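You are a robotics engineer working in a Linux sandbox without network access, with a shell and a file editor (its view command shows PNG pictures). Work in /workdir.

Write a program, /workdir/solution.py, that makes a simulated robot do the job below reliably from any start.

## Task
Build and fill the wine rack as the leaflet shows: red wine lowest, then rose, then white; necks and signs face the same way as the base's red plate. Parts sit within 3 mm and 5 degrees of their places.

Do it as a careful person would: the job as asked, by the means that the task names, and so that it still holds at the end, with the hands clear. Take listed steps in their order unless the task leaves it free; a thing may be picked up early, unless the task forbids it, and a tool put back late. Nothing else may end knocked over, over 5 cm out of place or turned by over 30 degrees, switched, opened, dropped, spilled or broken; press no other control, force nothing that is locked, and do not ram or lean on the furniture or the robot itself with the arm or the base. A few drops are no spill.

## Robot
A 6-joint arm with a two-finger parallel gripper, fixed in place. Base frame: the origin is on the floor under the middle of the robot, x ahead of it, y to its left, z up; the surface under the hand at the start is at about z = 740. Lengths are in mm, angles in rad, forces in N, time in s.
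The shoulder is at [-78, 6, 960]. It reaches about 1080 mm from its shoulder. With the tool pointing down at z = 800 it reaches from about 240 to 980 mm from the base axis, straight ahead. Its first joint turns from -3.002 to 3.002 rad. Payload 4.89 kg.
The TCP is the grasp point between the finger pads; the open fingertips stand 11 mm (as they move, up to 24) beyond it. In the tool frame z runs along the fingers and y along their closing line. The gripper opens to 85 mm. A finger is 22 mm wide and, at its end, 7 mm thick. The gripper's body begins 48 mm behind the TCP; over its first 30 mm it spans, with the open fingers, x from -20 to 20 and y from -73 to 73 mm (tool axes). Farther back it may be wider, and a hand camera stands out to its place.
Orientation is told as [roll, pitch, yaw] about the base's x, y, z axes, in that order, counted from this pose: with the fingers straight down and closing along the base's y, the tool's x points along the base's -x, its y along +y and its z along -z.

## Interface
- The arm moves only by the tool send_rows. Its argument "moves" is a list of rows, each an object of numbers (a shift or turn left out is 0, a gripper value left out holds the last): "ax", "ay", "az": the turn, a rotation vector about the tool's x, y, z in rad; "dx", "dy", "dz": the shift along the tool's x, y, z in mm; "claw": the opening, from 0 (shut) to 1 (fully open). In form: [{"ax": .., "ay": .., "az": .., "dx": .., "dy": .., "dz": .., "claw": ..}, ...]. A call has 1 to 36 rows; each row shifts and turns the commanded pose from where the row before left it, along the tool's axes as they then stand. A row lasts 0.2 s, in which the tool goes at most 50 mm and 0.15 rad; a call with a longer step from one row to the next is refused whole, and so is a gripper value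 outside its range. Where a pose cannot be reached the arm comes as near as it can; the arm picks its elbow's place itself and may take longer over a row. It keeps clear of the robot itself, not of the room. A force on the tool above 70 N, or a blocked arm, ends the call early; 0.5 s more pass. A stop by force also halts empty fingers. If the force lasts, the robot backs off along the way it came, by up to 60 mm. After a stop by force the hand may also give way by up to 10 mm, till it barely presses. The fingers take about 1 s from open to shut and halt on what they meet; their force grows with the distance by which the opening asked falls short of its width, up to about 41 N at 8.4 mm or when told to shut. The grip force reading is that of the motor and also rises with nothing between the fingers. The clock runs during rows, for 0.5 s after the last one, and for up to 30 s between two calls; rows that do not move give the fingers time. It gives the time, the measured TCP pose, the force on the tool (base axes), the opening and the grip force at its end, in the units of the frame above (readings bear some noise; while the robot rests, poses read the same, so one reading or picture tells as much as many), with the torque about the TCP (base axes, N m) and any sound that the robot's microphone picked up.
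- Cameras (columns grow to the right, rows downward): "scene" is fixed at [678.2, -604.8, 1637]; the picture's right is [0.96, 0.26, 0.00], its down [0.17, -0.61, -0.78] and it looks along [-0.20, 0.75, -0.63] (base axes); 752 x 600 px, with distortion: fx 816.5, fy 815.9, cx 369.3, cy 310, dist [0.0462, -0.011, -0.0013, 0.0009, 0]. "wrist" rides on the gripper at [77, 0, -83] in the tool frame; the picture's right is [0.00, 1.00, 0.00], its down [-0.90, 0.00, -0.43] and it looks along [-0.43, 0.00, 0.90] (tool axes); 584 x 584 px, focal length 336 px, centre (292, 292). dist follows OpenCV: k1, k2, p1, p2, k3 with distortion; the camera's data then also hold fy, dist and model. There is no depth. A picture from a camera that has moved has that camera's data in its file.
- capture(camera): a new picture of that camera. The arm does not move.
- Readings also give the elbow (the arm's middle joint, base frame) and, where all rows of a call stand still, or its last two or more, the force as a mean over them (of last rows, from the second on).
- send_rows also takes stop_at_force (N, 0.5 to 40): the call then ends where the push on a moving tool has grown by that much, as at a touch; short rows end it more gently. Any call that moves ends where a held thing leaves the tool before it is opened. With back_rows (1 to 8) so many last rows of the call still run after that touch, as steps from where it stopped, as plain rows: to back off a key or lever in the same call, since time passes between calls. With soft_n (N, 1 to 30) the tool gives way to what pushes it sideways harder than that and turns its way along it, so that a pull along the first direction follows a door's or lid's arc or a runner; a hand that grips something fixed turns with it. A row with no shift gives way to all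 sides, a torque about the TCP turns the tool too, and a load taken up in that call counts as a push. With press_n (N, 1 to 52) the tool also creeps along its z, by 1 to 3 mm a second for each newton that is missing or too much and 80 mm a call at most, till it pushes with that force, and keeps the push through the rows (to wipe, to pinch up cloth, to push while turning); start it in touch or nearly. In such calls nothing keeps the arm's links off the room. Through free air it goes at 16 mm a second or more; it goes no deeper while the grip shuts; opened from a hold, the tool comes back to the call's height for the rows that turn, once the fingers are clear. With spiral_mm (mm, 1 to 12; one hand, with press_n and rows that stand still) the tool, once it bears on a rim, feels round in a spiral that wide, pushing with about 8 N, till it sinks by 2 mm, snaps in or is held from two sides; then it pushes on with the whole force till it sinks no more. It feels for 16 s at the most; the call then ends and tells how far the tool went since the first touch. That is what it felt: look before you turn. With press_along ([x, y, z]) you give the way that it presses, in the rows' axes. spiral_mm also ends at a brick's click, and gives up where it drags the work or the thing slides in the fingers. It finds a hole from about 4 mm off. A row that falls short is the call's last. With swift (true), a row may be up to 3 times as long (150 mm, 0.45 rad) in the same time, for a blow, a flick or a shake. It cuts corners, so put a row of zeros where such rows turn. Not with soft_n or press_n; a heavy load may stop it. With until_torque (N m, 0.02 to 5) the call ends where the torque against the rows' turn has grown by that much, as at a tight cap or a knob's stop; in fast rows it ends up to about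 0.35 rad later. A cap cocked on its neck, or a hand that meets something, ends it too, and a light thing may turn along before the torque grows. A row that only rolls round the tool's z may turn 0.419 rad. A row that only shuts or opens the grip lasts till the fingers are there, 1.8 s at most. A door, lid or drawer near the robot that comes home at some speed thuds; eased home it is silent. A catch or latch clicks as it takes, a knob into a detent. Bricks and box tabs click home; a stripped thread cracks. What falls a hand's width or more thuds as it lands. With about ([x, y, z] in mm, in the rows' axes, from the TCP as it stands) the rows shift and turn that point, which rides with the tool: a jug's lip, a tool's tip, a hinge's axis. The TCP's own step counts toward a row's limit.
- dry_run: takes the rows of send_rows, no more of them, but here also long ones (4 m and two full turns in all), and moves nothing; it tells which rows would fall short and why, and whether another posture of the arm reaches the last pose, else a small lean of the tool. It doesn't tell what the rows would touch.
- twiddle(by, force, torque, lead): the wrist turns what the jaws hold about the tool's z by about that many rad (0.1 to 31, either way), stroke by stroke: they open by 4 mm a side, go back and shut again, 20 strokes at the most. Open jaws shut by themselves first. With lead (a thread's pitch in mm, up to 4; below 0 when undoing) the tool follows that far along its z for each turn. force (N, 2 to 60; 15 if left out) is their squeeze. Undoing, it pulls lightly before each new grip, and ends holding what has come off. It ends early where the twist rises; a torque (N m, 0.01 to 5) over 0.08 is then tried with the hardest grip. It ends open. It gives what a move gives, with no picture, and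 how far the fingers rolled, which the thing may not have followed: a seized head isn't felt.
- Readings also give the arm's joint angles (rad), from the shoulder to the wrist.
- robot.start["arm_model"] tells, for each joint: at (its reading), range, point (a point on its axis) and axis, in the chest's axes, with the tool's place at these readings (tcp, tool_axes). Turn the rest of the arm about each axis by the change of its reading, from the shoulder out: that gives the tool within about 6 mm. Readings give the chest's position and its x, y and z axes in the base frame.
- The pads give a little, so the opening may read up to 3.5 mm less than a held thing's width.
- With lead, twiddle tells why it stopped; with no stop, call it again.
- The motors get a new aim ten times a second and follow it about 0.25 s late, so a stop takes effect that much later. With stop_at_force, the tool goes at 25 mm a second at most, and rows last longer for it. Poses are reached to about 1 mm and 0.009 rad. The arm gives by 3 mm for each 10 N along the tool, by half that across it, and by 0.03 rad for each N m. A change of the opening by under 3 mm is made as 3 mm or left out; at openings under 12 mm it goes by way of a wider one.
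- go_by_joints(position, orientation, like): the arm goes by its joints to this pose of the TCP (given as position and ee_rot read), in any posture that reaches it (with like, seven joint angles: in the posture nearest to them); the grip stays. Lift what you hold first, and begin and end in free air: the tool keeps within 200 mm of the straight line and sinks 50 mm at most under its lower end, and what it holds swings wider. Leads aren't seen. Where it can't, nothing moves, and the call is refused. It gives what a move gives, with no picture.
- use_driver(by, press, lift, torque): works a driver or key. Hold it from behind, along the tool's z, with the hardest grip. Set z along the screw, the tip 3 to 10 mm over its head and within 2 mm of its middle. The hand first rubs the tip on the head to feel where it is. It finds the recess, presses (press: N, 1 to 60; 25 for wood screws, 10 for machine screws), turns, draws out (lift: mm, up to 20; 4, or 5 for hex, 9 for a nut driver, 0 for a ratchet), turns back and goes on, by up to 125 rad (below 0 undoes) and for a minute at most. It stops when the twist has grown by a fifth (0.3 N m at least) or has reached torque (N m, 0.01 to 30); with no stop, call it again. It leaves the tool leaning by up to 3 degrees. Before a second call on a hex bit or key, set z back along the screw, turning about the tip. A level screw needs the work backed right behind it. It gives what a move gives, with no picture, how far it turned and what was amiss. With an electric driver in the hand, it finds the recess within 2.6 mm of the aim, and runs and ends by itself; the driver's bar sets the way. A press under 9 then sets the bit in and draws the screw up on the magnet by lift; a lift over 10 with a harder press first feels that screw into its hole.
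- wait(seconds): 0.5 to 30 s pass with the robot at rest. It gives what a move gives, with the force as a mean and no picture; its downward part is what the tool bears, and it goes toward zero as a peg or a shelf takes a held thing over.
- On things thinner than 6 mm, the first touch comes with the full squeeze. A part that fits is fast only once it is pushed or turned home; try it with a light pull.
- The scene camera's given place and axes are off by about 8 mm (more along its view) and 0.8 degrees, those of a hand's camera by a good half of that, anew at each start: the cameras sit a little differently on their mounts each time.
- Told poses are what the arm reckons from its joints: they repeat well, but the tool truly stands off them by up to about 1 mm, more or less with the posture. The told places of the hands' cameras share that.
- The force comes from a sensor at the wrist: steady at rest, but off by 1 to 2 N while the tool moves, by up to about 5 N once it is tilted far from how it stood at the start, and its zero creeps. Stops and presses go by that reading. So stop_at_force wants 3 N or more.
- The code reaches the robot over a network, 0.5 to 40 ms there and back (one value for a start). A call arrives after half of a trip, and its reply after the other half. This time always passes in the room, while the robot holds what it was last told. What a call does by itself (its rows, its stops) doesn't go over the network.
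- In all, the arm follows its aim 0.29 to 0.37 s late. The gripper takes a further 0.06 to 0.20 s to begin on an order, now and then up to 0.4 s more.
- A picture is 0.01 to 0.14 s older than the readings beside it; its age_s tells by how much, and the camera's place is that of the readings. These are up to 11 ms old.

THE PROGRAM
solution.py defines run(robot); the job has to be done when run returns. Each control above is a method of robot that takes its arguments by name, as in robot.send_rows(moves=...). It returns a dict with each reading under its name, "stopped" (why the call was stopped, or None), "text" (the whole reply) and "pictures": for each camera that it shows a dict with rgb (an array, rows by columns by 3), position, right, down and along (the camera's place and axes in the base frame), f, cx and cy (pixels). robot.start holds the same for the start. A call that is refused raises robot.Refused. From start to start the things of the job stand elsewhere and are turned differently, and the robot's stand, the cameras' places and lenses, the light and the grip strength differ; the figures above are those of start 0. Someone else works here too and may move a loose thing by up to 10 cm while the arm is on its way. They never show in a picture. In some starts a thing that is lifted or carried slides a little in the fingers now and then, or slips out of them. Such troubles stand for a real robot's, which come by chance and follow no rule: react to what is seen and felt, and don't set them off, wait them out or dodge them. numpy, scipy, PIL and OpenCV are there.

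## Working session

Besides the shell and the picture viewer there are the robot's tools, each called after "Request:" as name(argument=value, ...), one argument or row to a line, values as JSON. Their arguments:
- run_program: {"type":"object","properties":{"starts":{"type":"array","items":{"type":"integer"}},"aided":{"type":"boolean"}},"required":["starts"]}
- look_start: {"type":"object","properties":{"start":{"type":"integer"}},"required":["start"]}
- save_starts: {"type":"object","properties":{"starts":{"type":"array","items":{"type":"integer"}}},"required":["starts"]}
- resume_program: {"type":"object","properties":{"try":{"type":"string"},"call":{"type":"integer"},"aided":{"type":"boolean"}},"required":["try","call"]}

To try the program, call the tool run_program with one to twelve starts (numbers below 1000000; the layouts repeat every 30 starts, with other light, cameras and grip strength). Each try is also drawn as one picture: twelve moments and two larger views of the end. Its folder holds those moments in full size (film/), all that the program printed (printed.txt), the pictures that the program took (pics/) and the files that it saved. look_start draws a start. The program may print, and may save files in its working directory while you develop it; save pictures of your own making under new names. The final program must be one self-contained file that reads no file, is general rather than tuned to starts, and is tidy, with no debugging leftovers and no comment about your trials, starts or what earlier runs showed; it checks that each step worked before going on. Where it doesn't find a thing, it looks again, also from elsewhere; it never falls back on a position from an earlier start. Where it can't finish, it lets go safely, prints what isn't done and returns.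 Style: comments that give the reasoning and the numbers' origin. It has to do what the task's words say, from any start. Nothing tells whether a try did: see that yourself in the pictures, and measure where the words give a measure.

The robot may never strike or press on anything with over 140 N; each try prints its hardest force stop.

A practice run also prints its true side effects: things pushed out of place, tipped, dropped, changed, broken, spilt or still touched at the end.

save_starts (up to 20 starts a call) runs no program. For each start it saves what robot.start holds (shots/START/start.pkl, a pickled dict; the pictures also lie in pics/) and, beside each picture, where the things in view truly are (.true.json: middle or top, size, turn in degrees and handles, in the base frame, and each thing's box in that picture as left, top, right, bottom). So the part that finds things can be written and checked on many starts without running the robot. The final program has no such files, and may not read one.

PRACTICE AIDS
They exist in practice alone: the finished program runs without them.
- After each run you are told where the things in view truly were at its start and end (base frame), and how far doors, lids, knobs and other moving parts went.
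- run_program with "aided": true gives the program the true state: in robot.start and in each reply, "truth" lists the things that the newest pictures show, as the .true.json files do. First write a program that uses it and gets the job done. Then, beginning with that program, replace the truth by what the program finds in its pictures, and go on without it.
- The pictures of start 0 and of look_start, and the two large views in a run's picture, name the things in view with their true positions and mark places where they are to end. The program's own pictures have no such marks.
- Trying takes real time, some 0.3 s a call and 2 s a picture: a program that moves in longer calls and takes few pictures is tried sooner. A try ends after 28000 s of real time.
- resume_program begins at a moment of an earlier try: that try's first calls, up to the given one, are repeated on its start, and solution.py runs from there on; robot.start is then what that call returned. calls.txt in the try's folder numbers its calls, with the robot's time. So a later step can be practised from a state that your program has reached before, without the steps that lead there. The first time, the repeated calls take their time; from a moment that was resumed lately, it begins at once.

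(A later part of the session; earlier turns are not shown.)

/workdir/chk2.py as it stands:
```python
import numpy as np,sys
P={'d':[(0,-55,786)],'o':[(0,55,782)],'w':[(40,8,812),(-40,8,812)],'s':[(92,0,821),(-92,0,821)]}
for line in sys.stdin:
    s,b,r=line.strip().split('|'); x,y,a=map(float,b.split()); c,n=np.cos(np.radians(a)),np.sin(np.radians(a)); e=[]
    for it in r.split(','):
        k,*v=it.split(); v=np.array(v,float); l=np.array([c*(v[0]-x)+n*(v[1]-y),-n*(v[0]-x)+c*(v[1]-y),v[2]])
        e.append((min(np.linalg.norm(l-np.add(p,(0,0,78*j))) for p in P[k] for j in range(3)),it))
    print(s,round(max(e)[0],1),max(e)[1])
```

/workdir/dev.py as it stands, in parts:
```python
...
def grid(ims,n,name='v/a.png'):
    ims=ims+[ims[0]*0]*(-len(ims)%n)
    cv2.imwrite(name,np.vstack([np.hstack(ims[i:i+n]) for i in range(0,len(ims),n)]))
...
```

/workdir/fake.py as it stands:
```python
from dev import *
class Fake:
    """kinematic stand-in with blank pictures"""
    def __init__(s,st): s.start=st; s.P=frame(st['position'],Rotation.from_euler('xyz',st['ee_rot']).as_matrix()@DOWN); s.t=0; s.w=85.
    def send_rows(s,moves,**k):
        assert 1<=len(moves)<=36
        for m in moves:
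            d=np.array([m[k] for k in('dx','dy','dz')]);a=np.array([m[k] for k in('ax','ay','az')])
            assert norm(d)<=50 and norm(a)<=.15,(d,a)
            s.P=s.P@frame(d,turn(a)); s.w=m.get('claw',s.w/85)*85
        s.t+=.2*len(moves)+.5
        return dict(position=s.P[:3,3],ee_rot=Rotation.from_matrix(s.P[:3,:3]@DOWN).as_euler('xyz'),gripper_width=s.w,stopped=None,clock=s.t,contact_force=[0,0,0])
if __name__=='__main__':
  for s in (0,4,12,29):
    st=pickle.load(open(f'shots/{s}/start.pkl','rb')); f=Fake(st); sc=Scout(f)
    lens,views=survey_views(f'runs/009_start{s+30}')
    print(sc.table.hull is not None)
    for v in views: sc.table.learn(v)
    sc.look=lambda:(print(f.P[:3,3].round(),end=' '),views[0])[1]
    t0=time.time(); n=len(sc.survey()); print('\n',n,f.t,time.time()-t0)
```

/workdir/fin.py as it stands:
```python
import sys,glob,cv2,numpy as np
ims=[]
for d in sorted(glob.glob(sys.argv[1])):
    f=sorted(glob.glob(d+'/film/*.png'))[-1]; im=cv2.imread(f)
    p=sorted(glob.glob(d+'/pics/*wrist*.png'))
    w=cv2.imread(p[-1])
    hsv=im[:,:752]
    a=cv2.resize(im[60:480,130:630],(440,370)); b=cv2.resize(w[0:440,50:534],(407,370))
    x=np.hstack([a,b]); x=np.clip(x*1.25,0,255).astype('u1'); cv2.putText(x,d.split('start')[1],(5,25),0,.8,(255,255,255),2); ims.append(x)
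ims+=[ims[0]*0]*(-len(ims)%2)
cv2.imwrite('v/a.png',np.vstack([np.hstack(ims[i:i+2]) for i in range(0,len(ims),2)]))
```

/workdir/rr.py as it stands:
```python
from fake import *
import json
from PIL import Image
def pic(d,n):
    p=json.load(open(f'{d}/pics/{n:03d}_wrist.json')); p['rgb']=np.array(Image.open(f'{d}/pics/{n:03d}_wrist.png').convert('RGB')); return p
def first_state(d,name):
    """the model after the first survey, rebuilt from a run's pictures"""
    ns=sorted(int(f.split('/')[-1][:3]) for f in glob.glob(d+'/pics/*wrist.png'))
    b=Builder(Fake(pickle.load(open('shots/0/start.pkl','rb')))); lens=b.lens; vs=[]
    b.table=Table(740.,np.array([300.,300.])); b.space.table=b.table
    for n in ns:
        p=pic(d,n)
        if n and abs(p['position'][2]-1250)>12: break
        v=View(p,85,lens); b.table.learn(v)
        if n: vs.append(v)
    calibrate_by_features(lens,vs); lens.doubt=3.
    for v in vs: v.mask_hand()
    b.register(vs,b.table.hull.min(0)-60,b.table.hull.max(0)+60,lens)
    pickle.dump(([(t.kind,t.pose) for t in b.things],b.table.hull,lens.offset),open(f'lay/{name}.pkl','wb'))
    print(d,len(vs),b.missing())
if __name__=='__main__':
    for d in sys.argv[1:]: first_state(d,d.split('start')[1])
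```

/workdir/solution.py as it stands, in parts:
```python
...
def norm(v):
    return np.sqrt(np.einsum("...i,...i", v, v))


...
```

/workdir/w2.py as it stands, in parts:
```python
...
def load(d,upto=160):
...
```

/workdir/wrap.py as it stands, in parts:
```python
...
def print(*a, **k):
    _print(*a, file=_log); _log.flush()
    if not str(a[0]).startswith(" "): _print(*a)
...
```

Request:
run_program(
  starts=[356,362,363,364,365,366,367,368,369,370,371,372],
)

```text
start 356: the program ran to its end; ended at 1046 s after 482 calls; force stops 0; side effects: none; picture: runs/040_start356/film.png
truly, at the start (base frame, mm): rack base middle [480.0, 532.0, 758.0], turned -55.0 degrees; dark neck rail middle [210.0, 671.0, 762.0], turned -48.0 degrees; oak bottle rail middle [90.0, 565.0, 758.0], turned -46.0 degrees; red wine quarter bottle middle [419.0, 303.0, 834.0], turned 160.0 degrees; red wine quarter bottle middle [787.0, 93.0, 834.0], turned 78.0 degrees; pale side board middle [495.0, 261.0, 773.0], turned 48.0 degrees; pale side board middle [542.0, 240.0, 773.0], turned 50.0 degrees; dark neck rail middle [234.0, 706.0, 762.0], turned -44.0 degrees; oak bottle rail middle [129.0, 622.0, 758.0], turned -39.0 degrees; rose wine quarter bottle middle [630.0, 691.0, 834.0], turned 145.0 degrees; rose wine quarter bottle middle [730.0, 509.0, 834.0], turned -46.0 degrees; pale side board middle [571.0, 214.0, 773.0], turned 45.0 degrees; pale side board middle [604.0, 170.0, 773.0], turned 48.0 degrees; dark neck rail middle [250.0, 747.0, 762.0], turned -46.0 degrees; oak bottle rail middle [183.0, 629.0, 758.0], turned -45.0 degrees; white wine quarter bottle middle [683.0, 42.0, 834.0], turned -28.0 degrees
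truly, at the end (base frame, mm): rack base middle [480.0, 532.0, 758.0], turned -55.0 degrees; dark neck rail middle [435.0, 500.0, 786.0], turned 125.0 degrees; oak bottle rail middle [525.0, 564.0, 782.0], turned 125.0 degrees; red wine quarter bottle middle [464.0, 569.0, 812.0], turned 125.0 degrees; red wine quarter bottle middle [510.0, 504.0, 812.0], turned 125.0 degrees; pale side board middle [534.0, 457.0, 821.0], turned 35.0 degrees; pale side board middle [534.0, 458.0, 899.0], turned 35.0 degrees; dark neck rail middle [436.0, 501.0, 942.0], turned 125.0 degrees; oak bottle rail middle [526.0, 564.0, 860.0], turned 125.0 degrees; rose wine quarter bottle middle [465.0, 570.0, 890.0], turned -55.0 degrees; rose wine quarter bottle middle [511.0, 505.0, 890.0], turned 124.0 degrees; pale side board middle [428.0, 608.0, 899.0], turned 35.0 degrees; pale side board middle [534.0, 457.0, 977.0], turned 35.0 degrees; dark neck rail middle [436.0, 501.0, 864.0], turned 125.0 degrees; oak bottle rail middle [526.0, 564.0, 938.0], turned 125.0 degrees; white wine quarter bottle middle [464.0, 569.0, 968.0], turned 125.0 degrees
The rack is built and filled.

start 362: the program ran to its end; ended at 895 s after 415 calls; force stops 0; side effects: none; picture: runs/040_start362/film.png
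truly, at the start (base frame, mm): rack base middle [467.0, 451.0, 758.0], turned -39.0 degrees; dark neck rail middle [213.0, 606.0, 762.0], turned -46.0 degrees; oak bottle rail middle [148.0, 449.0, 758.0], turned -50.0 degrees; red wine quarter bottle middle [373.0, 226.0, 834.0], turned -133.0 degrees; red wine quarter bottle middle [650.0, 523.0, 834.0], turned 62.0 degrees; pale side board middle [512.0, 212.0, 773.0], turned 42.0 degrees; pale side board middle [560.0, 180.0, 773.0], turned 47.0 degrees; dark neck rail middle [248.0, 627.0, 762.0], turned -43.0 degrees; oak bottle rail middle [138.0, 550.0, 758.0], turned -43.0 degrees; rose wine quarter bottle middle [837.0, 61.0, 834.0], turned -78.0 degrees; rose wine quarter bottle middle [716.0, 452.0, 834.0], turned -127.0 degrees; pale side board middle [564.0, 117.0, 773.0], turned 45.0 degrees; pale side board middle [613.0, 103.0, 773.0], turned 44.0 degrees; dark neck rail middle [267.0, 674.0, 762.0], turned -50.0 degrees; oak bottle rail middle [197.0, 574.0, 758.0], turned -46.0 degrees; white wine quarter bottle middle [686.0, 285.0, 834.0], turned 6.0 degrees
truly, at the end (base frame, mm): rack base middle [467.0, 451.0, 758.0], turned -39.0 degrees; dark neck rail middle [433.0, 408.0, 942.0], turned 141.0 degrees; oak bottle rail middle [502.0, 494.0, 860.0], turned 141.0 degrees; red wine quarter bottle middle [503.0, 432.0, 812.0], turned -39.0 degrees; red wine quarter bottle middle [441.0, 483.0, 812.0], turned -39.0 degrees; pale side board middle [396.0, 509.0, 821.0], turned 51.0 degrees; pale side board middle [539.0, 394.0, 821.0], turned 51.0 degrees; dark neck rail middle [433.0, 408.0, 864.0], turned 141.0 degrees; oak bottle rail middle [502.0, 494.0, 782.0], turned 141.0 degrees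; rose wine quarter bottle middle [441.0, 482.0, 890.0], turned 141.0 degrees; rose wine quarter bottle middle [503.0, 432.0, 890.0], turned -39.0 degrees; pale side board middle [396.0, 509.0, 899.0], turned 51.0 degrees; pale side board middle [539.0, 393.0, 977.0], turned 51.0 degrees; dark neck rail middle [433.0, 408.0, 786.0], turned -39.0 degrees; oak bottle rail middle [502.0, 493.0, 938.0], turned 141.0 degrees; white wine quarter bottle middle [504.0, 432.0, 968.0], turned 141.0 degrees
The rack is built and filled.

start 363: the program ran to its end; ended at 950 s after 434 calls; force stops 0; side effects: none; picture: runs/040_start363/film.png
truly, at the start (base frame, mm): rack base middle [536.0, 536.0, 758.0], turned 50.0 degrees; dark neck rail middle [248.0, 691.0, 762.0], turned -48.0 degrees; oak bottle rail middle [170.0, 579.0, 758.0], turned -42.0 degrees; red wine quarter bottle middle [430.0, 303.0, 834.0], turned -126.0 degrees; red wine quarter bottle middle [813.0, 282.0, 834.0], turned -34.0 degrees; pale side board middle [625.0, 388.0, 773.0], turned 58.0 degrees; pale side board middle [644.0, 275.0, 773.0], turned 39.0 degrees; dark neck rail middle [300.0, 713.0, 762.0], turned -45.0 degrees; oak bottle rail middle [244.0, 577.0, 758.0], turned -41.0 degrees; rose wine quarter bottle middle [924.0, 465.0, 834.0], turned -117.0 degrees; rose wine quarter bottle middle [725.0, 652.0, 834.0], turned 133.0 degrees; pale side board middle [674.0, 240.0, 773.0], turned 42.0 degrees; pale side board middle [669.0, 165.0, 773.0], turned 48.0 degrees; dark neck rail middle [362.0, 717.0, 762.0], turned -43.0 degrees; oak bottle rail middle [254.0, 629.0, 758.0], turned -45.0 degrees; white wine quarter bottle middle [816.0, 10.0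, 834.0], turned 108.0 degrees
truly, at the end (base frame, mm): rack base middle [536.0, 536.0, 758.0], turned 50.0 degrees; dark neck rail middle [579.0, 500.0, 942.0], turned -130.0 degrees; oak bottle rail middle [494.0, 572.0, 782.0], turned -130.0 degrees; red wine quarter bottle middle [556.0, 572.0, 812.0], turned 50.0 degrees; red wine quarter bottle middle [505.0, 511.0, 812.0], turned -130.0 degrees; pale side board middle [596.0, 606.0, 899.0], turned -40.0 degrees; pale side board middle [596.0, 606.0, 821.0], turned -40.0 degrees; dark neck rail middle [579.0, 500.0, 864.0], turned -130.0 degrees; oak bottle rail middle [495.0, 571.0, 860.0], turned -130.0 degrees; rose wine quarter bottle middle [505.0, 510.0, 890.0], turned -130.0 degrees; rose wine quarter bottle middle [556.0, 572.0, 890.0], turned 49.0 degrees; pale side board middle [477.0, 466.0, 821.0], turned 140.0 degrees; pale side board middle [596.0, 606.0, 977.0], turned -40.0 degrees; dark neck rail middle [579.0, 501.0, 786.0], turned -130.0 degrees; oak bottle rail middle [495.0, 571.0, 938.0], turned -130.0 degrees; white wine quarter bottle middle [556.0, 572.0, 968.0], turned 50.0 degrees
Setback: the red wine has slid too far in the fingers.
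Setback: the red wine is not in the fingers as it was.
The rack is built and filled.

start 364: the program ran to its end; ended at 1656 s after 690 calls; force stops 0; side effects: none; picture: runs/040_start364/film.png
truly, at the start (base frame, mm): rack base middle [415.0, 598.0, 758.0], turned -37.0 degrees; dark neck rail middle [159.0, 859.0, 762.0], turned -46.0 degrees; oak bottle rail middle [100.0, 728.0, 758.0], turned -44.0 degrees; red wine quarter bottle middle [739.0, 434.0, 834.0], turned -69.0 degrees; red wine quarter bottle middle [842.0, 301.0, 834.0], turned -61.0 degrees; pale side board middle [490.0, 421.0, 773.0], turned 55.0 degrees; pale side board middle [544.0, 394.0, 773.0], turned 50.0 degrees; dark neck rail middle [255.0, 834.0, 762.0], turned -49.0 degrees; oak bottle rail middle [145.0, 740.0, 758.0], turned -49.0 degrees; rose wine quarter bottle middle [388.0, 414.0, 834.0], turned -46.0 degrees; rose wine quarter bottle middle [644.0, 558.0, 834.0], turned -169.0 degrees; pale side board middle [572.0, 354.0, 773.0], turned 50.0 degrees; pale side board middle [605.0, 327.0, 773.0], turned 42.0 degrees; dark neck rail middle [416.0, 890.0, 762.0], turned -41.0 degrees; oak bottle rail middle [176.0, 785.0, 758.0], turned -44.0 degrees; white wine quarter bottle middle [743.0, 635.0, 834.0], turned 119.0 degrees
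truly, at the end (base frame, mm): rack base middle [415.0, 598.0, 758.0], turned -37.0 degrees; dark neck rail middle [382.0, 554.0, 942.0], turned 143.0 degrees; oak bottle rail middle [448.0, 642.0, 782.0], turned 143.0 degrees; red wine quarter bottle middle [451.0, 580.0, 812.0], turned 143.0 degrees; red wine quarter bottle middle [388.0, 629.0, 812.0], turned 143.0 degrees; pale side board middle [342.0, 654.0, 977.0], turned 53.0 degrees; pale side board middle [342.0, 654.0, 821.0], turned 53.0 degrees; dark neck rail middle [382.0, 554.0, 864.0], turned 143.0 degrees; oak bottle rail middle [448.0, 642.0, 860.0], turned 143.0 degrees; rose wine quarter bottle middle [388.0, 628.0, 890.0], turned 143.0 degrees; rose wine quarter bottle middle [452.0, 580.0, 890.0], turned -37.0 degrees; pale side board middle [342.0, 653.0, 899.0], turned 53.0 degrees; pale side board middle [488.0, 542.0, 977.0], turned -127.0 degrees; dark neck rail middle [381.0, 554.0, 786.0], turned 143.0 degrees; oak bottle rail middle [449.0, 642.0, 938.0], turned -37.0 degrees; white wine quarter bottle middle [388.0, 628.0, 968.0], turned -37.0 degrees
Setback: the arm was stopped: stopped in row 6: the held thing left the tool; the commanded pose is now the measured one.
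The dark rail has slipped out.
Setback: there is no way to the dark rail.
Setback: the dark rail is not where it was.
Setback: the arm was stopped: stopped in row 8: the held thing left the tool; the commanded pose is now the measured one.
The red sign has slipped out.
The rack is built and filled.

start 365: the program ran to its end; ended at 992 s after 458 calls; force stops 0; side effects: none; picture: runs/040_start365/film.png
truly, at the start (base frame, mm): rack base middle [374.0, 399.0, 758.0], turned -126.0 degrees; dark neck rail middle [133.0, 648.0, 762.0], turned -34.0 degrees; oak bottle rail middle [90.0, 483.0, 758.0], turned -46.0 degrees; red wine quarter bottle middle [788.0, 106.0, 834.0], turned 165.0 degrees; red wine quarter bottle middle [651.0, 0.0, 834.0], turned 78.0 degrees; pale side board middle [483.0, 312.0, 773.0], turned 45.0 degrees; pale side board middle [506.0, 223.0, 773.0], turned 37.0 degrees; dark neck rail middle [230.0, 642.0, 762.0], turned -48.0 degrees; oak bottle rail middle [143.0, 555.0, 758.0], turned -47.0 degrees; rose wine quarter bottle middle [703.0, 506.0, 834.0], turned 171.0 degrees; rose wine quarter bottle middle [535.0, 561.0, 834.0], turned 97.0 degrees; pale side board middle [525.0, 156.0, 773.0], turned 42.0 degrees; pale side board middle [580.0, 142.0, 773.0], turned 46.0 degrees; dark neck rail middle [243.0, 700.0, 762.0], turned -47.0 degrees; oak bottle rail middle [123.0, 521.0, 758.0], turned -46.0 degrees; white wine quarter bottle middle [607.0, 323.0, 834.0], turned -61.0 degrees
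truly, at the end (base frame, mm): rack base middle [374.0, 399.0, 758.0], turned -126.0 degrees; dark neck rail middle [329.0, 432.0, 864.0], turned -126.0 degrees; oak bottle rail middle [419.0, 367.0, 782.0], turned 54.0 degrees; red wine quarter bottle middle [405.0, 427.0, 812.0], turned 54.0 degrees; red wine quarter bottle middle [357.0, 362.0, 812.0], turned 54.0 degrees; pale side board middle [319.0, 325.0, 977.0], turned 143.0 degrees; pale side board middle [320.0, 325.0, 821.0], turned 144.0 degrees; dark neck rail middle [330.0, 432.0, 786.0], turned -126.0 degrees; oak bottle rail middle [418.0, 367.0, 860.0], turned 54.0 degrees; rose wine quarter bottle middle [404.0, 427.0, 890.0], turned -126.0 degrees; rose wine quarter bottle middle [357.0, 362.0, 890.0], turned -126.0 degrees; pale side board middle [428.0, 474.0, 821.0], turned -36.0 degrees; pale side board middle [319.0, 325.0, 899.0], turned -36.0 degrees; dark neck rail middle [329.0, 432.0, 942.0], turned -126.0 degrees; oak bottle rail middle [418.0, 367.0, 938.0], turned 54.0 degrees; white wine quarter bottle middle [358.0, 361.0, 968.0], turned -126.0 degrees
Setback: the arm was stopped: stopped in row 7: the held thing left the tool; the commanded pose is now the measured one.
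The dark rail has slipped out.
Setback: the arm was stopped: stopped in row 10: the held thing left the tool; the commanded pose is now the measured one.
The side board has slipped out.
The rack is built and filled.

start 366: the program ran to its end; ended at 957 s after 441 calls; force stops 0; side effects: none; picture: runs/040_start366/film.png
truly, at the start (base frame, mm): rack base middle [598.0, 474.0, 758.0], turned 72.0 degrees; dark neck rail middle [347.0, 654.0, 762.0], turned -45.0 degrees; oak bottle rail middle [229.0, 574.0, 758.0], turned -45.0 degrees; red wine quarter bottle middle [840.0, 392.0, 834.0], turned 132.0 degrees; red wine quarter bottle middle [782.0, 592.0, 834.0], turned 85.0 degrees; pale side board middle [640.0, 282.0, 773.0], turned 47.0 degrees; pale side board middle [691.0, 267.0, 773.0], turned 46.0 degrees; dark neck rail middle [363.0, 704.0, 762.0], turned -38.0 degrees; oak bottle rail middle [282.0, 619.0, 758.0], turned -46.0 degrees; rose wine quarter bottle middle [851.0, 23.0, 834.0], turned 116.0 degrees; rose wine quarter bottle middle [1028.0, 495.0, 834.0], turned -152.0 degrees; pale side board middle [742.0, 251.0, 773.0], turned 46.0 degrees; pale side board middle [770.0, 213.0, 773.0], turned 36.0 degrees; dark neck rail middle [425.0, 723.0, 762.0], turned -50.0 degrees; oak bottle rail middle [325.0, 629.0, 758.0], turned -45.0 degrees; white wine quarter bottle middle [902.0, 212.0, 834.0], turned -8.0 degrees
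truly, at the end (base frame, mm): rack base middle [598.0, 474.0, 758.0], turned 72.0 degrees; dark neck rail middle [650.0, 457.0, 942.0], turned -108.0 degrees; oak bottle rail middle [545.0, 491.0, 782.0], turned 72.0 degrees; red wine quarter bottle middle [603.0, 514.0, 812.0], turned 72.0 degrees; red wine quarter bottle middle [578.0, 438.0, 812.0], turned 72.0 degrees; pale side board middle [626.0, 561.0, 899.0], turned -18.0 degrees; pale side board middle [570.0, 386.0, 821.0], turned 162.0 degrees; dark neck rail middle [650.0, 457.0, 864.0], turned -108.0 degrees; oak bottle rail middle [546.0, 491.0, 860.0], turned -108.0 degrees; rose wine quarter bottle middle [602.0, 515.0, 890.0], turned 72.0 degrees; rose wine quarter bottle middle [578.0, 438.0, 890.0], turned 72.0 degrees; pale side board middle [626.0, 562.0, 977.0], turned 162.0 degrees; pale side board middle [570.0, 386.0, 977.0], turned -18.0 degrees; dark neck rail middle [650.0, 457.0, 786.0], turned -108.0 degrees; oak bottle rail middle [546.0, 491.0, 938.0], turned -108.0 degrees; white wine quarter bottle middle [603.0, 515.0, 968.0], turned -108.0 degrees
The rose wine does not sit well.
The rack is built and filled.

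start 367: the program ran to its end; ended at 1211 s after 529 calls; force stops 0; side effects: none; picture: runs/040_start367/film.png
truly, at the start (base frame, mm): rack base middle [412.0, 558.0, 758.0], turned -46.0 degrees; dark neck rail middle [217.0, 734.0, 762.0], turned -45.0 degrees; oak bottle rail middle [115.0, 627.0, 758.0], turned -37.0 degrees; red wine quarter bottle middle [354.0, 405.0, 834.0], turned 0.0 degrees; red wine quarter bottle middle [645.0, 148.0, 834.0], turned -54.0 degrees; pale side board middle [474.0, 389.0, 773.0], turned 37.0 degrees; pale side board middle [521.0, 363.0, 773.0], turned 40.0 degrees; dark neck rail middle [213.0, 800.0, 762.0], turned -45.0 degrees; oak bottle rail middle [97.0, 731.0, 758.0], turned -45.0 degrees; rose wine quarter bottle middle [738.0, 636.0, 834.0], turned 96.0 degrees; rose wine quarter bottle middle [487.0, 696.0, 834.0], turned -144.0 degrees; pale side board middle [563.0, 335.0, 773.0], turned 42.0 degrees; pale side board middle [578.0, 293.0, 773.0], turned 45.0 degrees; dark neck rail middle [271.0, 816.0, 762.0], turned -43.0 degrees; oak bottle rail middle [135.0, 754.0, 758.0], turned 136.0 degrees; white wine quarter bottle middle [782.0, 316.0, 834.0], turned -28.0 degrees
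truly, at the end (base frame, mm): rack base middle [412.0, 558.0, 758.0], turned -46.0 degrees; dark neck rail middle [372.0, 519.0, 942.0], turned 134.0 degrees; oak bottle rail middle [451.0, 596.0, 782.0], turned 134.0 degrees; red wine quarter bottle middle [389.0, 591.0, 812.0], turned 134.0 degrees; red wine quarter bottle middle [445.0, 534.0, 812.0], turned 134.0 degrees; pale side board middle [476.0, 492.0, 821.0], turned 44.0 degrees; pale side board middle [348.0, 624.0, 899.0], turned 44.0 degrees; dark neck rail middle [372.0, 519.0, 864.0], turned 134.0 degrees; oak bottle rail middle [451.0, 597.0, 860.0], turned 134.0 degrees; rose wine quarter bottle middle [390.0, 593.0, 890.0], turned -47.0 degrees; rose wine quarter bottle middle [446.0, 535.0, 890.0], turned -46.0 degrees; pale side board middle [476.0, 492.0, 977.0], turned 45.0 degrees; pale side board middle [348.0, 623.0, 977.0], turned 45.0 degrees; dark neck rail middle [372.0, 519.0, 786.0], turned 134.0 degrees; oak bottle rail middle [451.0, 596.0, 938.0], turned -46.0 degrees; white wine quarter bottle middle [446.0, 535.0, 968.0], turned 134.0 degrees
Setback: the white wine is not where it was.
The rack is built and filled.

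start 368: the program ran to its end; ended at 1015 s after 481 calls; force stops 0; side effects: none; picture: runs/040_start368/film.png
truly, at the start (base frame, mm): rack base middle [345.0, 371.0, 758.0], turned 38.0 degrees; dark neck rail middle [74.0, 660.0, 762.0], turned -42.0 degrees; oak bottle rail middle [-2.0, 543.0, 758.0], turned -43.0 degrees; red wine quarter bottle middle [571.0, 476.0, 834.0], turned 171.0 degrees; red wine quarter bottle middle [639.0, -13.0, 834.0], turned -152.0 degrees; pale side board middle [458.0, 286.0, 773.0], turned 43.0 degrees; pale side board middle [432.0, 211.0, 773.0], turned 45.0 degrees; dark neck rail middle [142.0, 658.0, 762.0], turned -45.0 degrees; oak bottle rail middle [28.0, 564.0, 758.0], turned -45.0 degrees; rose wine quarter bottle middle [772.0, 482.0, 834.0], turned 82.0 degrees; rose wine quarter bottle middle [412.0, 583.0, 834.0], turned -101.0 degrees; pale side board middle [444.0, 164.0, 773.0], turned 39.0 degrees; pale side board middle [521.0, 165.0, 773.0], turned 42.0 degrees; dark neck rail middle [168.0, 700.0, 762.0], turned 137.0 degrees; oak bottle rail middle [127.0, 535.0, 758.0], turned 138.0 degrees; white wine quarter bottle middle [717.0, 165.0, 834.0], turned 118.0 degrees
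truly, at the end (base frame, mm): rack base middle [345.0, 371.0, 758.0], turned 38.0 degrees; dark neck rail middle [379.0, 327.0, 864.0], turned -142.0 degrees; oak bottle rail middle [311.0, 414.0, 860.0], turned -142.0 degrees; red wine quarter bottle middle [309.0, 352.0, 812.0], turned 38.0 degrees; red wine quarter bottle middle [371.0, 402.0, 812.0], turned 43.0 degrees; pale side board middle [417.0, 427.0, 977.0], turned 128.0 degrees; pale side board middle [418.0, 427.0, 899.0], turned 128.0 degrees; dark neck rail middle [379.0, 327.0, 942.0], turned -142.0 degrees; oak bottle rail middle [311.0, 413.0, 938.0], turned -142.0 degrees; rose wine quarter bottle middle [309.0, 352.0, 890.0], turned -142.0 degrees; rose wine quarter bottle middle [371.0, 402.0, 890.0], turned 38.0 degrees; pale side board middle [273.0, 314.0, 821.0], turned 128.0 degrees; pale side board middle [273.0, 314.0, 899.0], turned 128.0 degrees; dark neck rail middle [379.0, 328.0, 786.0], turned 38.0 degrees; oak bottle rail middle [311.0, 414.0, 782.0], turned 38.0 degrees; white wine quarter bottle middle [372.0, 401.0, 968.0], turned 38.0 degrees
Setback: the arm was stopped: stopped in row 17: the held thing left the tool; the commanded pose is now the measured one.
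The side board has slipped out.
Setback: the arm was stopped: stopped in row 6: the held thing left the tool; the commanded pose is now the measured one.
The red sign has slipped out.
The rack is built and filled.

start 369: the program ran to its end; ended at 1408 s after 632 calls; force stops 0; side effects: none; picture: runs/040_start369/film.png
truly, at the start (base frame, mm): rack base middle [406.0, 373.0, 758.0], turned -57.0 degrees; dark neck rail middle [198.0, 612.0, 762.0], turned -50.0 degrees; oak bottle rail middle [103.0, 500.0, 758.0], turned 127.0 degrees; red wine quarter bottle middle [486.0, 521.0, 834.0], turned -153.0 degrees; red wine quarter bottle middle [708.0, 395.0, 834.0], turned 162.0 degrees; pale side board middle [517.0, 212.0, 773.0], turned 48.0 degrees; pale side board middle [559.0, 195.0, 773.0], turned 45.0 degrees; dark neck rail middle [248.0, 623.0, 762.0], turned -45.0 degrees; oak bottle rail middle [129.0, 543.0, 758.0], turned -45.0 degrees; rose wine quarter bottle middle [640.0, 312.0, 834.0], turned 59.0 degrees; rose wine quarter bottle middle [660.0, 493.0, 834.0], turned 153.0 degrees; pale side board middle [598.0, 172.0, 773.0], turned 52.0 degrees; pale side board middle [603.0, 111.0, 773.0], turned 45.0 degrees; dark neck rail middle [263.0, 668.0, 762.0], turned -47.0 degrees; oak bottle rail middle [161.0, 585.0, 758.0], turned -44.0 degrees; white wine quarter bottle middle [772.0, 322.0, 834.0], turned 5.0 degrees
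truly, at the end (base frame, mm): rack base middle [406.0, 373.0, 758.0], turned -57.0 degrees; dark neck rail middle [360.0, 343.0, 786.0], turned 123.0 degrees; oak bottle rail middle [452.0, 404.0, 782.0], turned -57.0 degrees; red wine quarter bottle middle [390.0, 411.0, 812.0], turned 124.0 degrees; red wine quarter bottle middle [435.0, 345.0, 812.0], turned 124.0 degrees; pale side board middle [457.0, 297.0, 899.0], turned 33.0 degrees; pale side board middle [356.0, 450.0, 899.0], turned 33.0 degrees; dark neck rail middle [361.0, 343.0, 942.0], turned -57.0 degrees; oak bottle rail middle [452.0, 404.0, 860.0], turned -57.0 degrees; rose wine quarter bottle middle [436.0, 345.0, 890.0], turned 123.0 degrees; rose wine quarter bottle middle [391.0, 411.0, 890.0], turned -57.0 degrees; pale side board middle [356.0, 450.0, 977.0], turned 34.0 degrees; pale side board middle [457.0, 297.0, 821.0], turned 33.0 degrees; dark neck rail middle [360.0, 343.0, 864.0], turned -57.0 degrees; oak bottle rail middle [453.0, 404.0, 938.0], turned -57.0 degrees; white wine quarter bottle middle [391.0, 411.0, 968.0], turned -57.0 degrees
Setback: the arm was stopped: stopped in row 7: the held thing left the tool; the commanded pose is now the measured one.
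The red wine has slipped out.
Setback: the arm was stopped: stopped in row 17: the held thing left the tool; the commanded pose is now the measured one.
The side board has slipped out.
Setback: the arm was stopped: stopped in row 31: the held thing left the tool; the commanded pose is now the measured one.
The side board has slipped out.
Setback: the red sign is not where it was.
Setback: the side board is not in the fingers as it was.
Setback: the side board is not in the fingers as it was.
The rack is built and filled.

start 370: the program ran to its end; ended at 984 s after 466 calls; force stops 0; side effects: none; picture: runs/040_start370/film.png
truly, at the start (base frame, mm): rack base middle [527.0, 564.0, 758.0], turned -156.0 degrees; dark neck rail middle [199.0, 752.0, 762.0], turned 134.0 degrees; oak bottle rail middle [283.0, 479.0, 758.0], turned 138.0 degrees; red wine quarter bottle middle [450.0, 333.0, 834.0], turned 116.0 degrees; red wine quarter bottle middle [819.0, 480.0, 834.0], turned -14.0 degrees; pale side board middle [561.0, 324.0, 773.0], turned 40.0 degrees; pale side board middle [565.0, 259.0, 773.0], turned 48.0 degrees; dark neck rail middle [266.0, 772.0, 762.0], turned -47.0 degrees; oak bottle rail middle [195.0, 632.0, 758.0], turned -41.0 degrees; rose wine quarter bottle middle [745.0, 336.0, 834.0], turned -128.0 degrees; rose wine quarter bottle middle [844.0, 206.0, 834.0], turned -68.0 degrees; pale side board middle [622.0, 261.0, 773.0], turned 43.0 degrees; pale side board middle [668.0, 231.0, 773.0], turned 45.0 degrees; dark neck rail middle [303.0, 809.0, 762.0], turned 137.0 degrees; oak bottle rail middle [216.0, 674.0, 758.0], turned -44.0 degrees; white wine quarter bottle middle [907.0, 361.0, 834.0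], turned 116.0 degrees
truly, at the end (base frame, mm): rack base middle [527.0, 564.0, 758.0], turned -156.0 degrees; dark neck rail middle [505.0, 614.0, 864.0], turned -156.0 degrees; oak bottle rail middle [550.0, 514.0, 782.0], turned 24.0 degrees; red wine quarter bottle middle [568.0, 573.0, 812.0], turned -156.0 degrees; red wine quarter bottle middle [495.0, 540.0, 812.0], turned 24.0 degrees; pale side board middle [612.0, 602.0, 821.0], turned 114.0 degrees; pale side board middle [444.0, 526.0, 899.0], turned -66.0 degrees; dark neck rail middle [505.0, 614.0, 786.0], turned 24.0 degrees; oak bottle rail middle [550.0, 514.0, 860.0], turned -156.0 degrees; rose wine quarter bottle middle [495.0, 540.0, 890.0], turned -156.0 degrees; rose wine quarter bottle middle [568.0, 573.0, 890.0], turned 24.0 degrees; pale side board middle [612.0, 602.0, 899.0], turned -65.0 degrees; pale side board middle [612.0, 602.0, 977.0], turned -65.0 degrees; dark neck rail middle [505.0, 614.0, 942.0], turned 24.0 degrees; oak bottle rail middle [551.0, 514.0, 938.0], turned -156.0 degrees; white wine quarter bottle middle [495.0, 540.0, 968.0], turned -156.0 degrees
The red wine does not sit well.
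The rose wine does not sit well.
The rack is built and filled.

start 371: the program ran to its end; ended at 940 s after 440 calls; force stops 0; side effects: none; picture: runs/040_start371/film.png
truly, at the start (base frame, mm): rack base middle [426.0, 478.0, 758.0], turned -39.0 degrees; dark neck rail middle [158.0, 662.0, 762.0], turned -44.0 degrees; oak bottle rail middle [78.0, 524.0, 758.0], turned -46.0 degrees; red wine quarter bottle middle [753.0, 352.0, 834.0], turned -127.0 degrees; red wine quarter bottle middle [730.0, 207.0, 834.0], turned -95.0 degrees; pale side board middle [500.0, 293.0, 773.0], turned 38.0 degrees; pale side board middle [505.0, 216.0, 773.0], turned 49.0 degrees; dark neck rail middle [213.0, 658.0, 762.0], turned -45.0 degrees; oak bottle rail middle [69.0, 588.0, 758.0], turned 137.0 degrees; rose wine quarter bottle middle [651.0, 305.0, 834.0], turned -51.0 degrees; rose wine quarter bottle middle [619.0, 404.0, 834.0], turned -179.0 degrees; pale side board middle [516.0, 166.0, 773.0], turned 45.0 degrees; pale side board middle [566.0, 151.0, 773.0], turned 49.0 degrees; dark neck rail middle [205.0, 722.0, 762.0], turned -44.0 degrees; oak bottle rail middle [134.0, 585.0, 758.0], turned -45.0 degrees; white wine quarter bottle middle [692.0, 481.0, 834.0], turned -39.0 degrees
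truly, at the end (base frame, mm): rack base middle [427.0, 477.0, 758.0], turned -39.0 degrees; dark neck rail middle [392.0, 434.0, 864.0], turned -39.0 degrees; oak bottle rail middle [461.0, 520.0, 860.0], turned -39.0 degrees; red wine quarter bottle middle [463.0, 458.0, 812.0], turned -39.0 degrees; red wine quarter bottle middle [401.0, 508.0, 812.0], turned 141.0 degrees; pale side board middle [499.0, 419.0, 977.0], turned 51.0 degrees; pale side board middle [498.0, 419.0, 899.0], turned 51.0 degrees; dark neck rail middle [393.0, 434.0, 942.0], turned 141.0 degrees; oak bottle rail middle [462.0, 520.0, 938.0], turned 141.0 degrees; rose wine quarter bottle middle [401.0, 509.0, 890.0], turned 141.0 degrees; rose wine quarter bottle middle [463.0, 458.0, 890.0], turned -39.0 degrees; pale side board middle [356.0, 535.0, 977.0], turned 51.0 degrees; pale side board middle [355.0, 535.0, 899.0], turned 51.0 degrees; dark neck rail middle [392.0, 434.0, 786.0], turned -39.0 degrees; oak bottle rail middle [461.0, 520.0, 782.0], turned 141.0 degrees; white wine quarter bottle middle [464.0, 459.0, 968.0], turned -38.0 degrees
The rose wine does not sit well.
The rack is built and filled.

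start 372: the program ran to its end; ended at 1030 s after 474 calls; force stops 0; side effects: none; picture: runs/040_start372/film.png
truly, at the start (base frame, mm): rack base middle [538.0, 545.0, 758.0], turned -51.0 degrees; dark neck rail middle [304.0, 730.0, 762.0], turned -47.0 degrees; oak bottle rail middle [193.0, 647.0, 758.0], turned -45.0 degrees; red wine quarter bottle middle [889.0, 351.0, 834.0], turned 177.0 degrees; red wine quarter bottle middle [790.0, 336.0, 834.0], turned 134.0 degrees; pale side board middle [579.0, 342.0, 773.0], turned 50.0 degrees; pale side board middle [605.0, 307.0, 773.0], turned 46.0 degrees; dark neck rail middle [231.0, 541.0, 762.0], turned -46.0 degrees; oak bottle rail middle [221.0, 667.0, 758.0], turned -45.0 degrees; rose wine quarter bottle middle [754.0, 428.0, 834.0], turned -78.0 degrees; rose wine quarter bottle middle [689.0, 677.0, 834.0], turned -17.0 degrees; pale side board middle [639.0, 287.0, 773.0], turned 40.0 degrees; pale side board middle [673.0, 266.0, 773.0], turned 45.0 degrees; dark neck rail middle [379.0, 827.0, 762.0], turned -28.0 degrees; oak bottle rail middle [269.0, 686.0, 758.0], turned 127.0 degrees; white wine quarter bottle middle [862.0, 111.0, 834.0], turned -31.0 degrees
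truly, at the end (base frame, mm): rack base middle [538.0, 545.0, 758.0], turned -51.0 degrees; dark neck rail middle [495.0, 510.0, 786.0], turned 129.0 degrees; oak bottle rail middle [581.0, 579.0, 860.0], turned 129.0 degrees; red wine quarter bottle middle [569.0, 519.0, 812.0], turned -51.0 degrees; red wine quarter bottle middle [519.0, 581.0, 812.0], turned -51.0 degrees; pale side board middle [480.0, 616.0, 899.0], turned 39.0 degrees; pale side board middle [596.0, 474.0, 977.0], turned 39.0 degrees; dark neck rail middle [495.0, 510.0, 942.0], turned 129.0 degrees; oak bottle rail middle [581.0, 579.0, 938.0], turned 129.0 degrees; rose wine quarter bottle middle [520.0, 582.0, 890.0], turned -51.0 degrees; rose wine quarter bottle middle [569.0, 519.0, 890.0], turned 129.0 degrees; pale side board middle [596.0, 473.0, 899.0], turned 39.0 degrees; pale side board middle [480.0, 616.0, 977.0], turned 39.0 degrees; dark neck rail middle [495.0, 510.0, 864.0], turned -51.0 degrees; oak bottle rail middle [580.0, 579.0, 782.0], turned 129.0 degrees; white wine quarter bottle middle [569.0, 519.0, 968.0], turned 129.0 degrees
The rose wine does not sit well.
The rack is built and filled.
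```

```bash
cd /workdir; python chk2.py <<'E'
356|480 532 -55|d 435 500 786,o 525 564 782,w 464 569 812,w 510 504 812,s 534 457 821,s 534 458 899,d 436 501 942,o 526 564 860,w 465 570 890,w 511 505 890,s 428 608 899,s 534 457 977,d 436 501 864,o 526 564 938,w 464 569 968
362|467 451 -39|d 433 408 942,o 502 494 860,w 503 432 812,w 441 483 812,s 396 509 821,s 539 394 821,d 433 408 864,o 502 494 782,w 441 482 890,w 503 432 890,s 396 509 899,s 539 393 977,d 433 408 786,o 502 493 938,w 504 432 968
363|536 536 50|d 579 500 942,o 494 572 782,w 556 572 812,w 505 511 812,s 596 606 899,s 596 606 821,d 579 500 864,o 495 571 860,w 505 510 890,w 556 572 890,s 477 466 821,s 596 606 977,d 579 501 786,o 495 571 938,w 556 572 968
364|415 598 -37|d 382 554 942,o 448 642 782,w 451 580 812,w 388 629 812,s 342 654 977,s 342 654 821,d 382 554 864,o 448 642 860,w 388 628 890,w 452 580 890,s 342 653 899,s 488 542 977,d 381 554 786,o 449 642 938,w 388 628 968
365|374 399 -126|d 329 432 864,o 419 367 782,w 405 427 812,w 357 362 812,s 319 325 977,s 320 325 821,d 330 432 786,o 418 367 860,w 404 427 890,w 357 362 890,s 428 474 821,s 319 325 899,d 329 432 942,o 418 367 938,w 358 361 968
366|598 474 72|d 650 457 942,o 545 491 782,w 603 514 812,w 578 438 812,s 626 561 899,s 570 386 821,d 650 457 864,o 546 491 860,w 602 515 890,w 578 438 890,s 626 562 977,s 570 386 977,d 650 457 786,o 546 491 938,w 603 515 968
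367|412 558 -46|d 372 519 942,o 451 596 782,w 389 591 812,w 445 534 812,s 476 492 821,s 348 624 899,d 372 519 864,o 451 597 860,w 390 593 890,w 446 535 890,s 476 492 977,s 348 623 977,d 372 519 786,o 451 596 938,w 446 535 968
368|345 371 38|d 379 327 864,o 311 414 860,w 309 352 812,w 371 402 812,s 417 427 977,s 418 427 899,d 379 327 942,o 311 413 938,w 309 352 890,w 371 402 890,s 273 314 821,s 273 314 899,d 379 328 786,o 311 414 782,w 372 401 968
369|406 373 -57|d 360 343 786,o 452 404 782,w 390 411 812,w 435 345 812,s 457 297 899,s 356 450 899,d 361 343 942,o 452 404 860,w 436 345 890,w 391 411 890,s 356 450 977,s 457 297 821,d 360 343 864,o 453 404 938,w 391 411 968
370|527 564 -156|d 505 614 864,o 550 514 782,w 568 573 812,w 495 540 812,s 612 602 821,s 444 526 899,d 505 614 786,o 550 514 860,w 495 540 890,w 568 573 890,s 612 602 899,s 612 602 977,d 505 614 942,o 551 514 938,w 495 540 968
371|427 477 -39|d 392 434 864,o 461 520 860,w 463 458 812,w 401 508 812,s 499 419 977,s 498 419 899,d 393 434 942,o 462 520 938,w 401 509 890,w 463 458 890,s 356 535 977,s 355 535 899,d 392 434 786,o 461 520 782,w 464 459 968
372|538 545 -51|d 495 510 786,o 581 579 860,w 569 519 812,w 519 581 812,s 480 616 899,s 596 474 977,d 495 510 942,o 581 579 938,w 520 582 890,w 569 519 890,s 596 473 899,s 480 616 977,d 495 510 864,o 580 579 782,w 569 519 968
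E
python fin.py 'runs/040*'
```

```text
356 1.9 w 511 505 890
362 1.0 s 539 394 821
363 1.2 o 495 571 938
364 0.9 o 449 642 938
365 1.4 w 358 361 968
366 0.9 w 602 515 890
367 1.6 w 389 591 812
368 1.3 o 311 413 938
369 1.9 w 436 345 890
370 1.6 o 551 514 938
371 1.3 w 464 459 968
372 1.3 w 520 582 890
```

View /workdir/v/a.png

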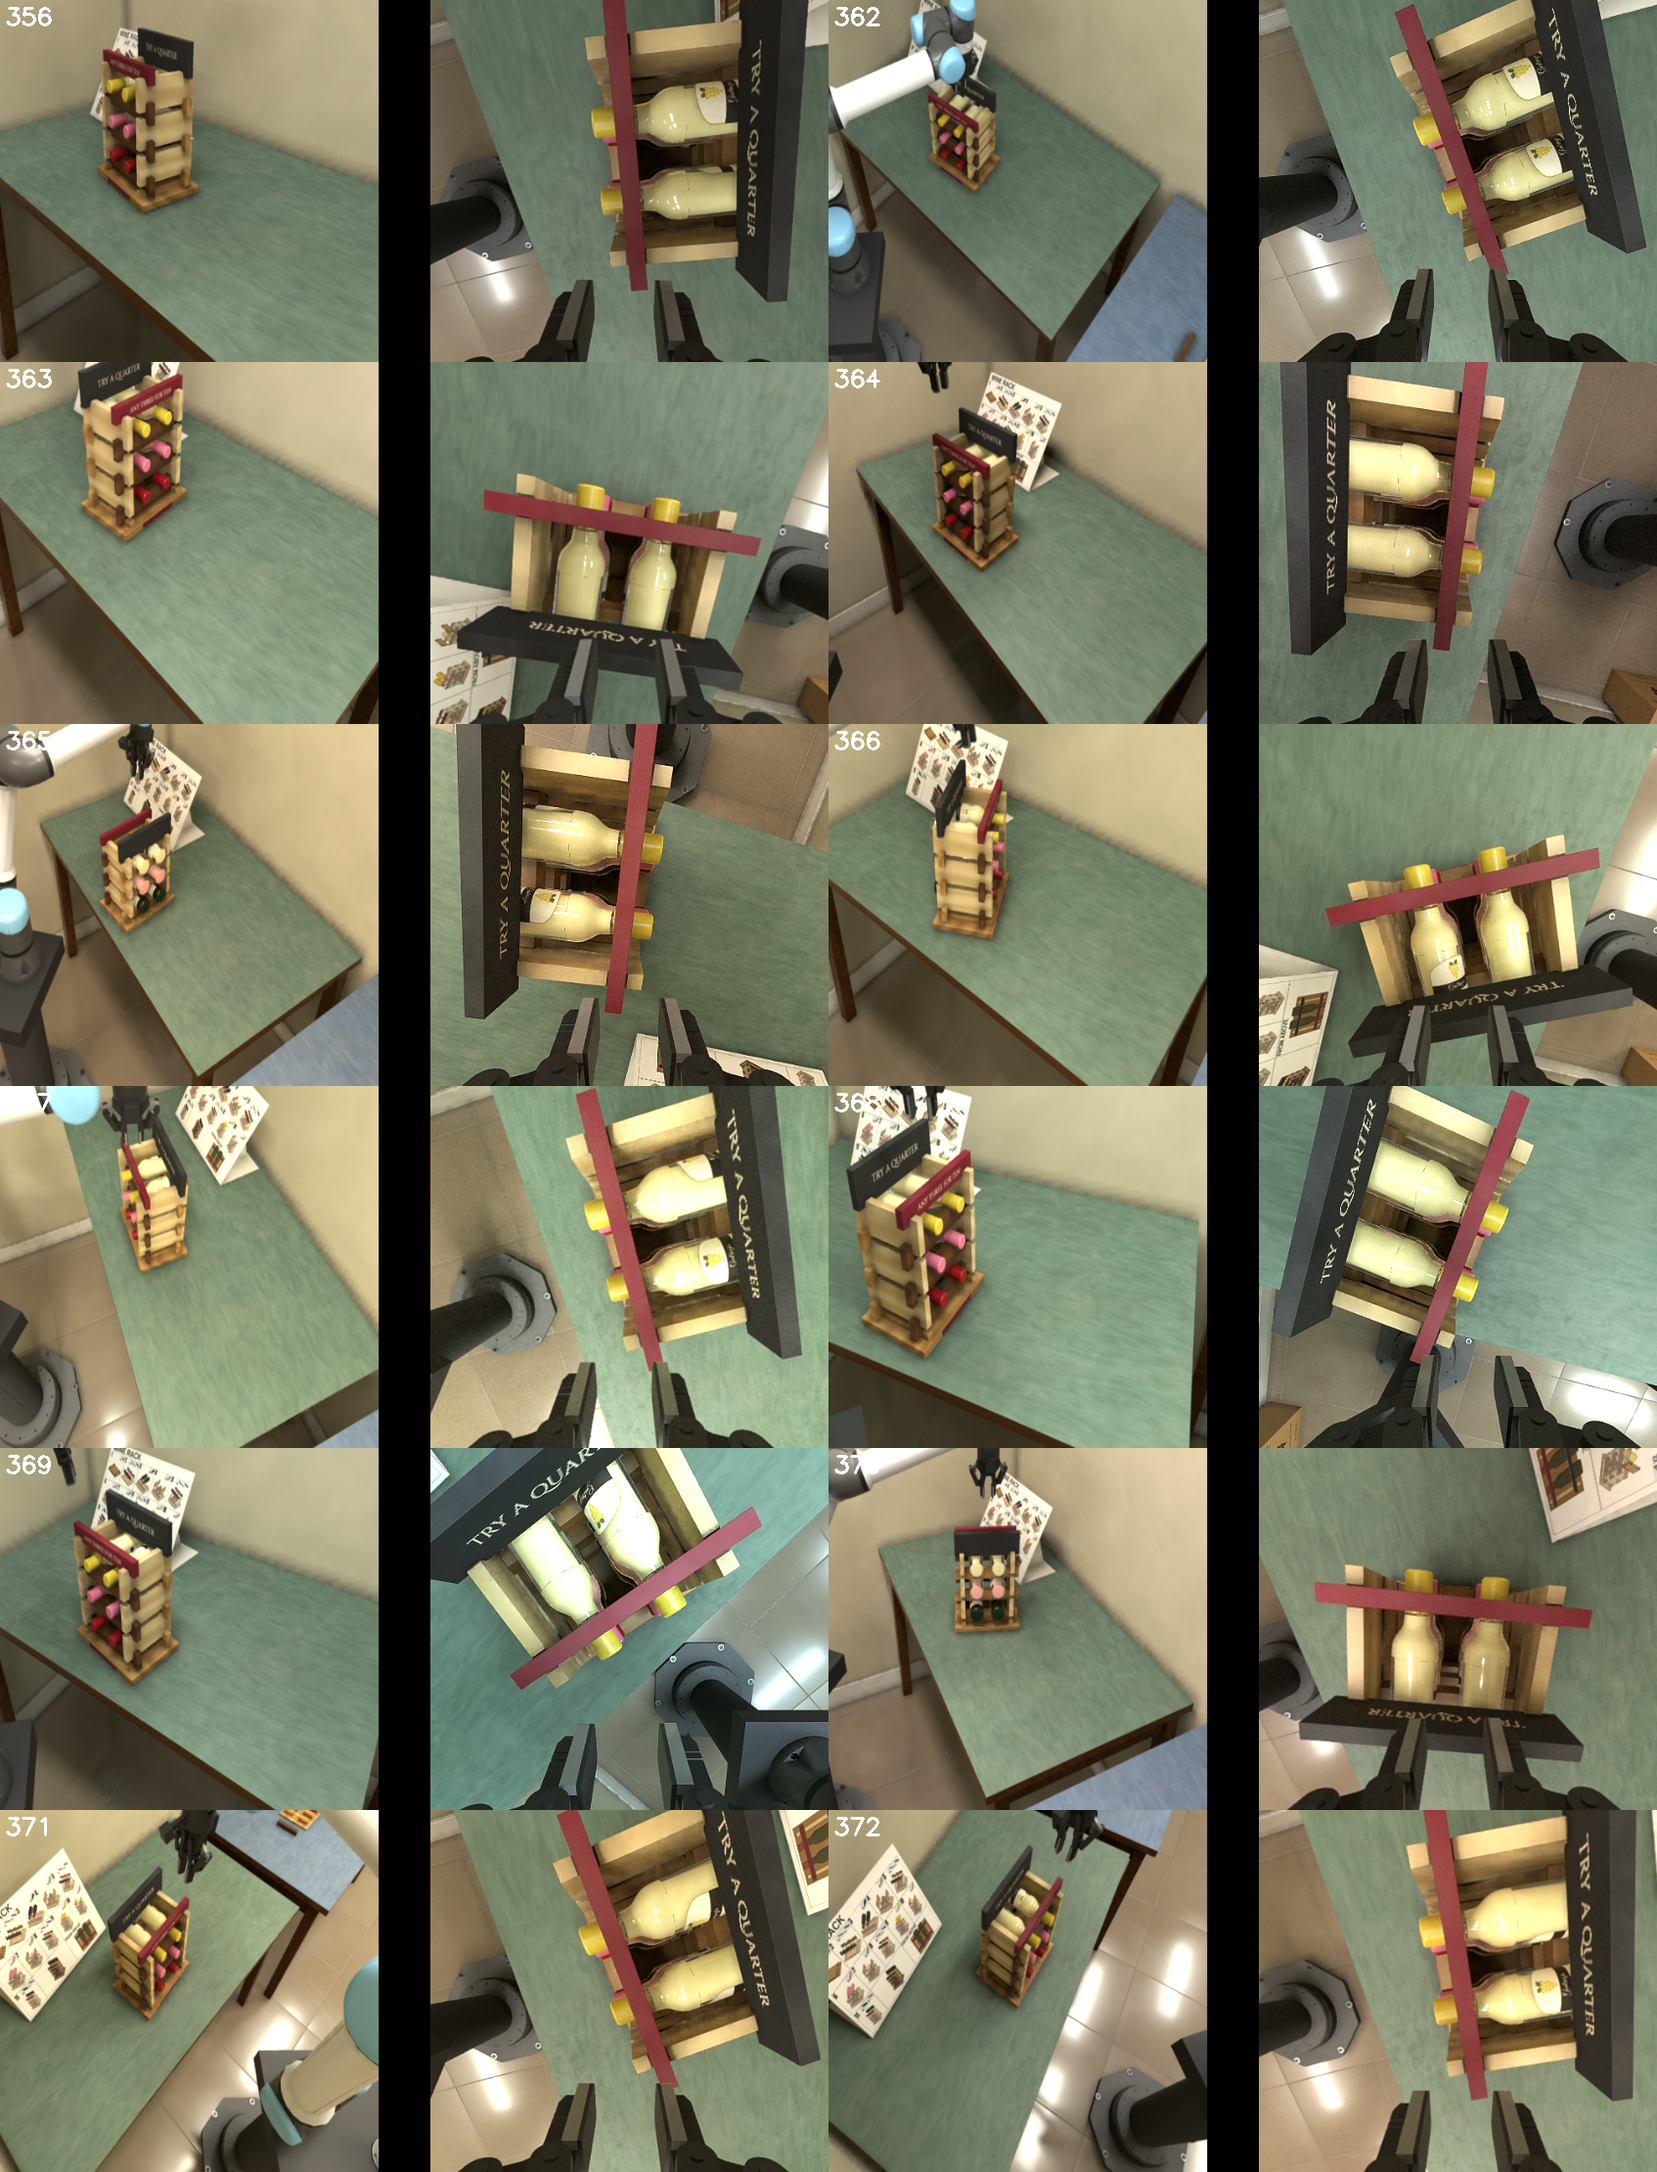

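```bash
cd /workdir && md5sum solution.py runs/040_start368/solution.py; grep -n -i "#.*\(start [0-9]\|trial\|run [0-9]\|debug\)" solution.py; python - <<'E'
from rr import *
d='runs/040_start368'; ns=sorted(int(f.split('/')[-1][:3]) for f in glob.glob(d+'/pics/*wrist.png'))
sel=[]
for n in ns:
    p=json.load(open(f'{d}/pics/{n:03d}_wrist.json'))
    if 95<n<150 and norm(np.subtract(p['position'][:2],(345,371)))<70 and p['position'][2]<1100: sel.append(n)
print(sel)
grid([cv2.putText(cv2.imread(f'{d}/pics/{n:03d}_wrist.png')[:420].copy(),str(n),(5,25),0,.8,(255,255,255),2) for n in sel[:6]],3)
E
```

```text
53e9274d2364431ac22d05d291627e44  solution.py
53e9274d2364431ac22d05d291627e44  runs/040_start368/solution.py
[108, 115, 129, 136]
```

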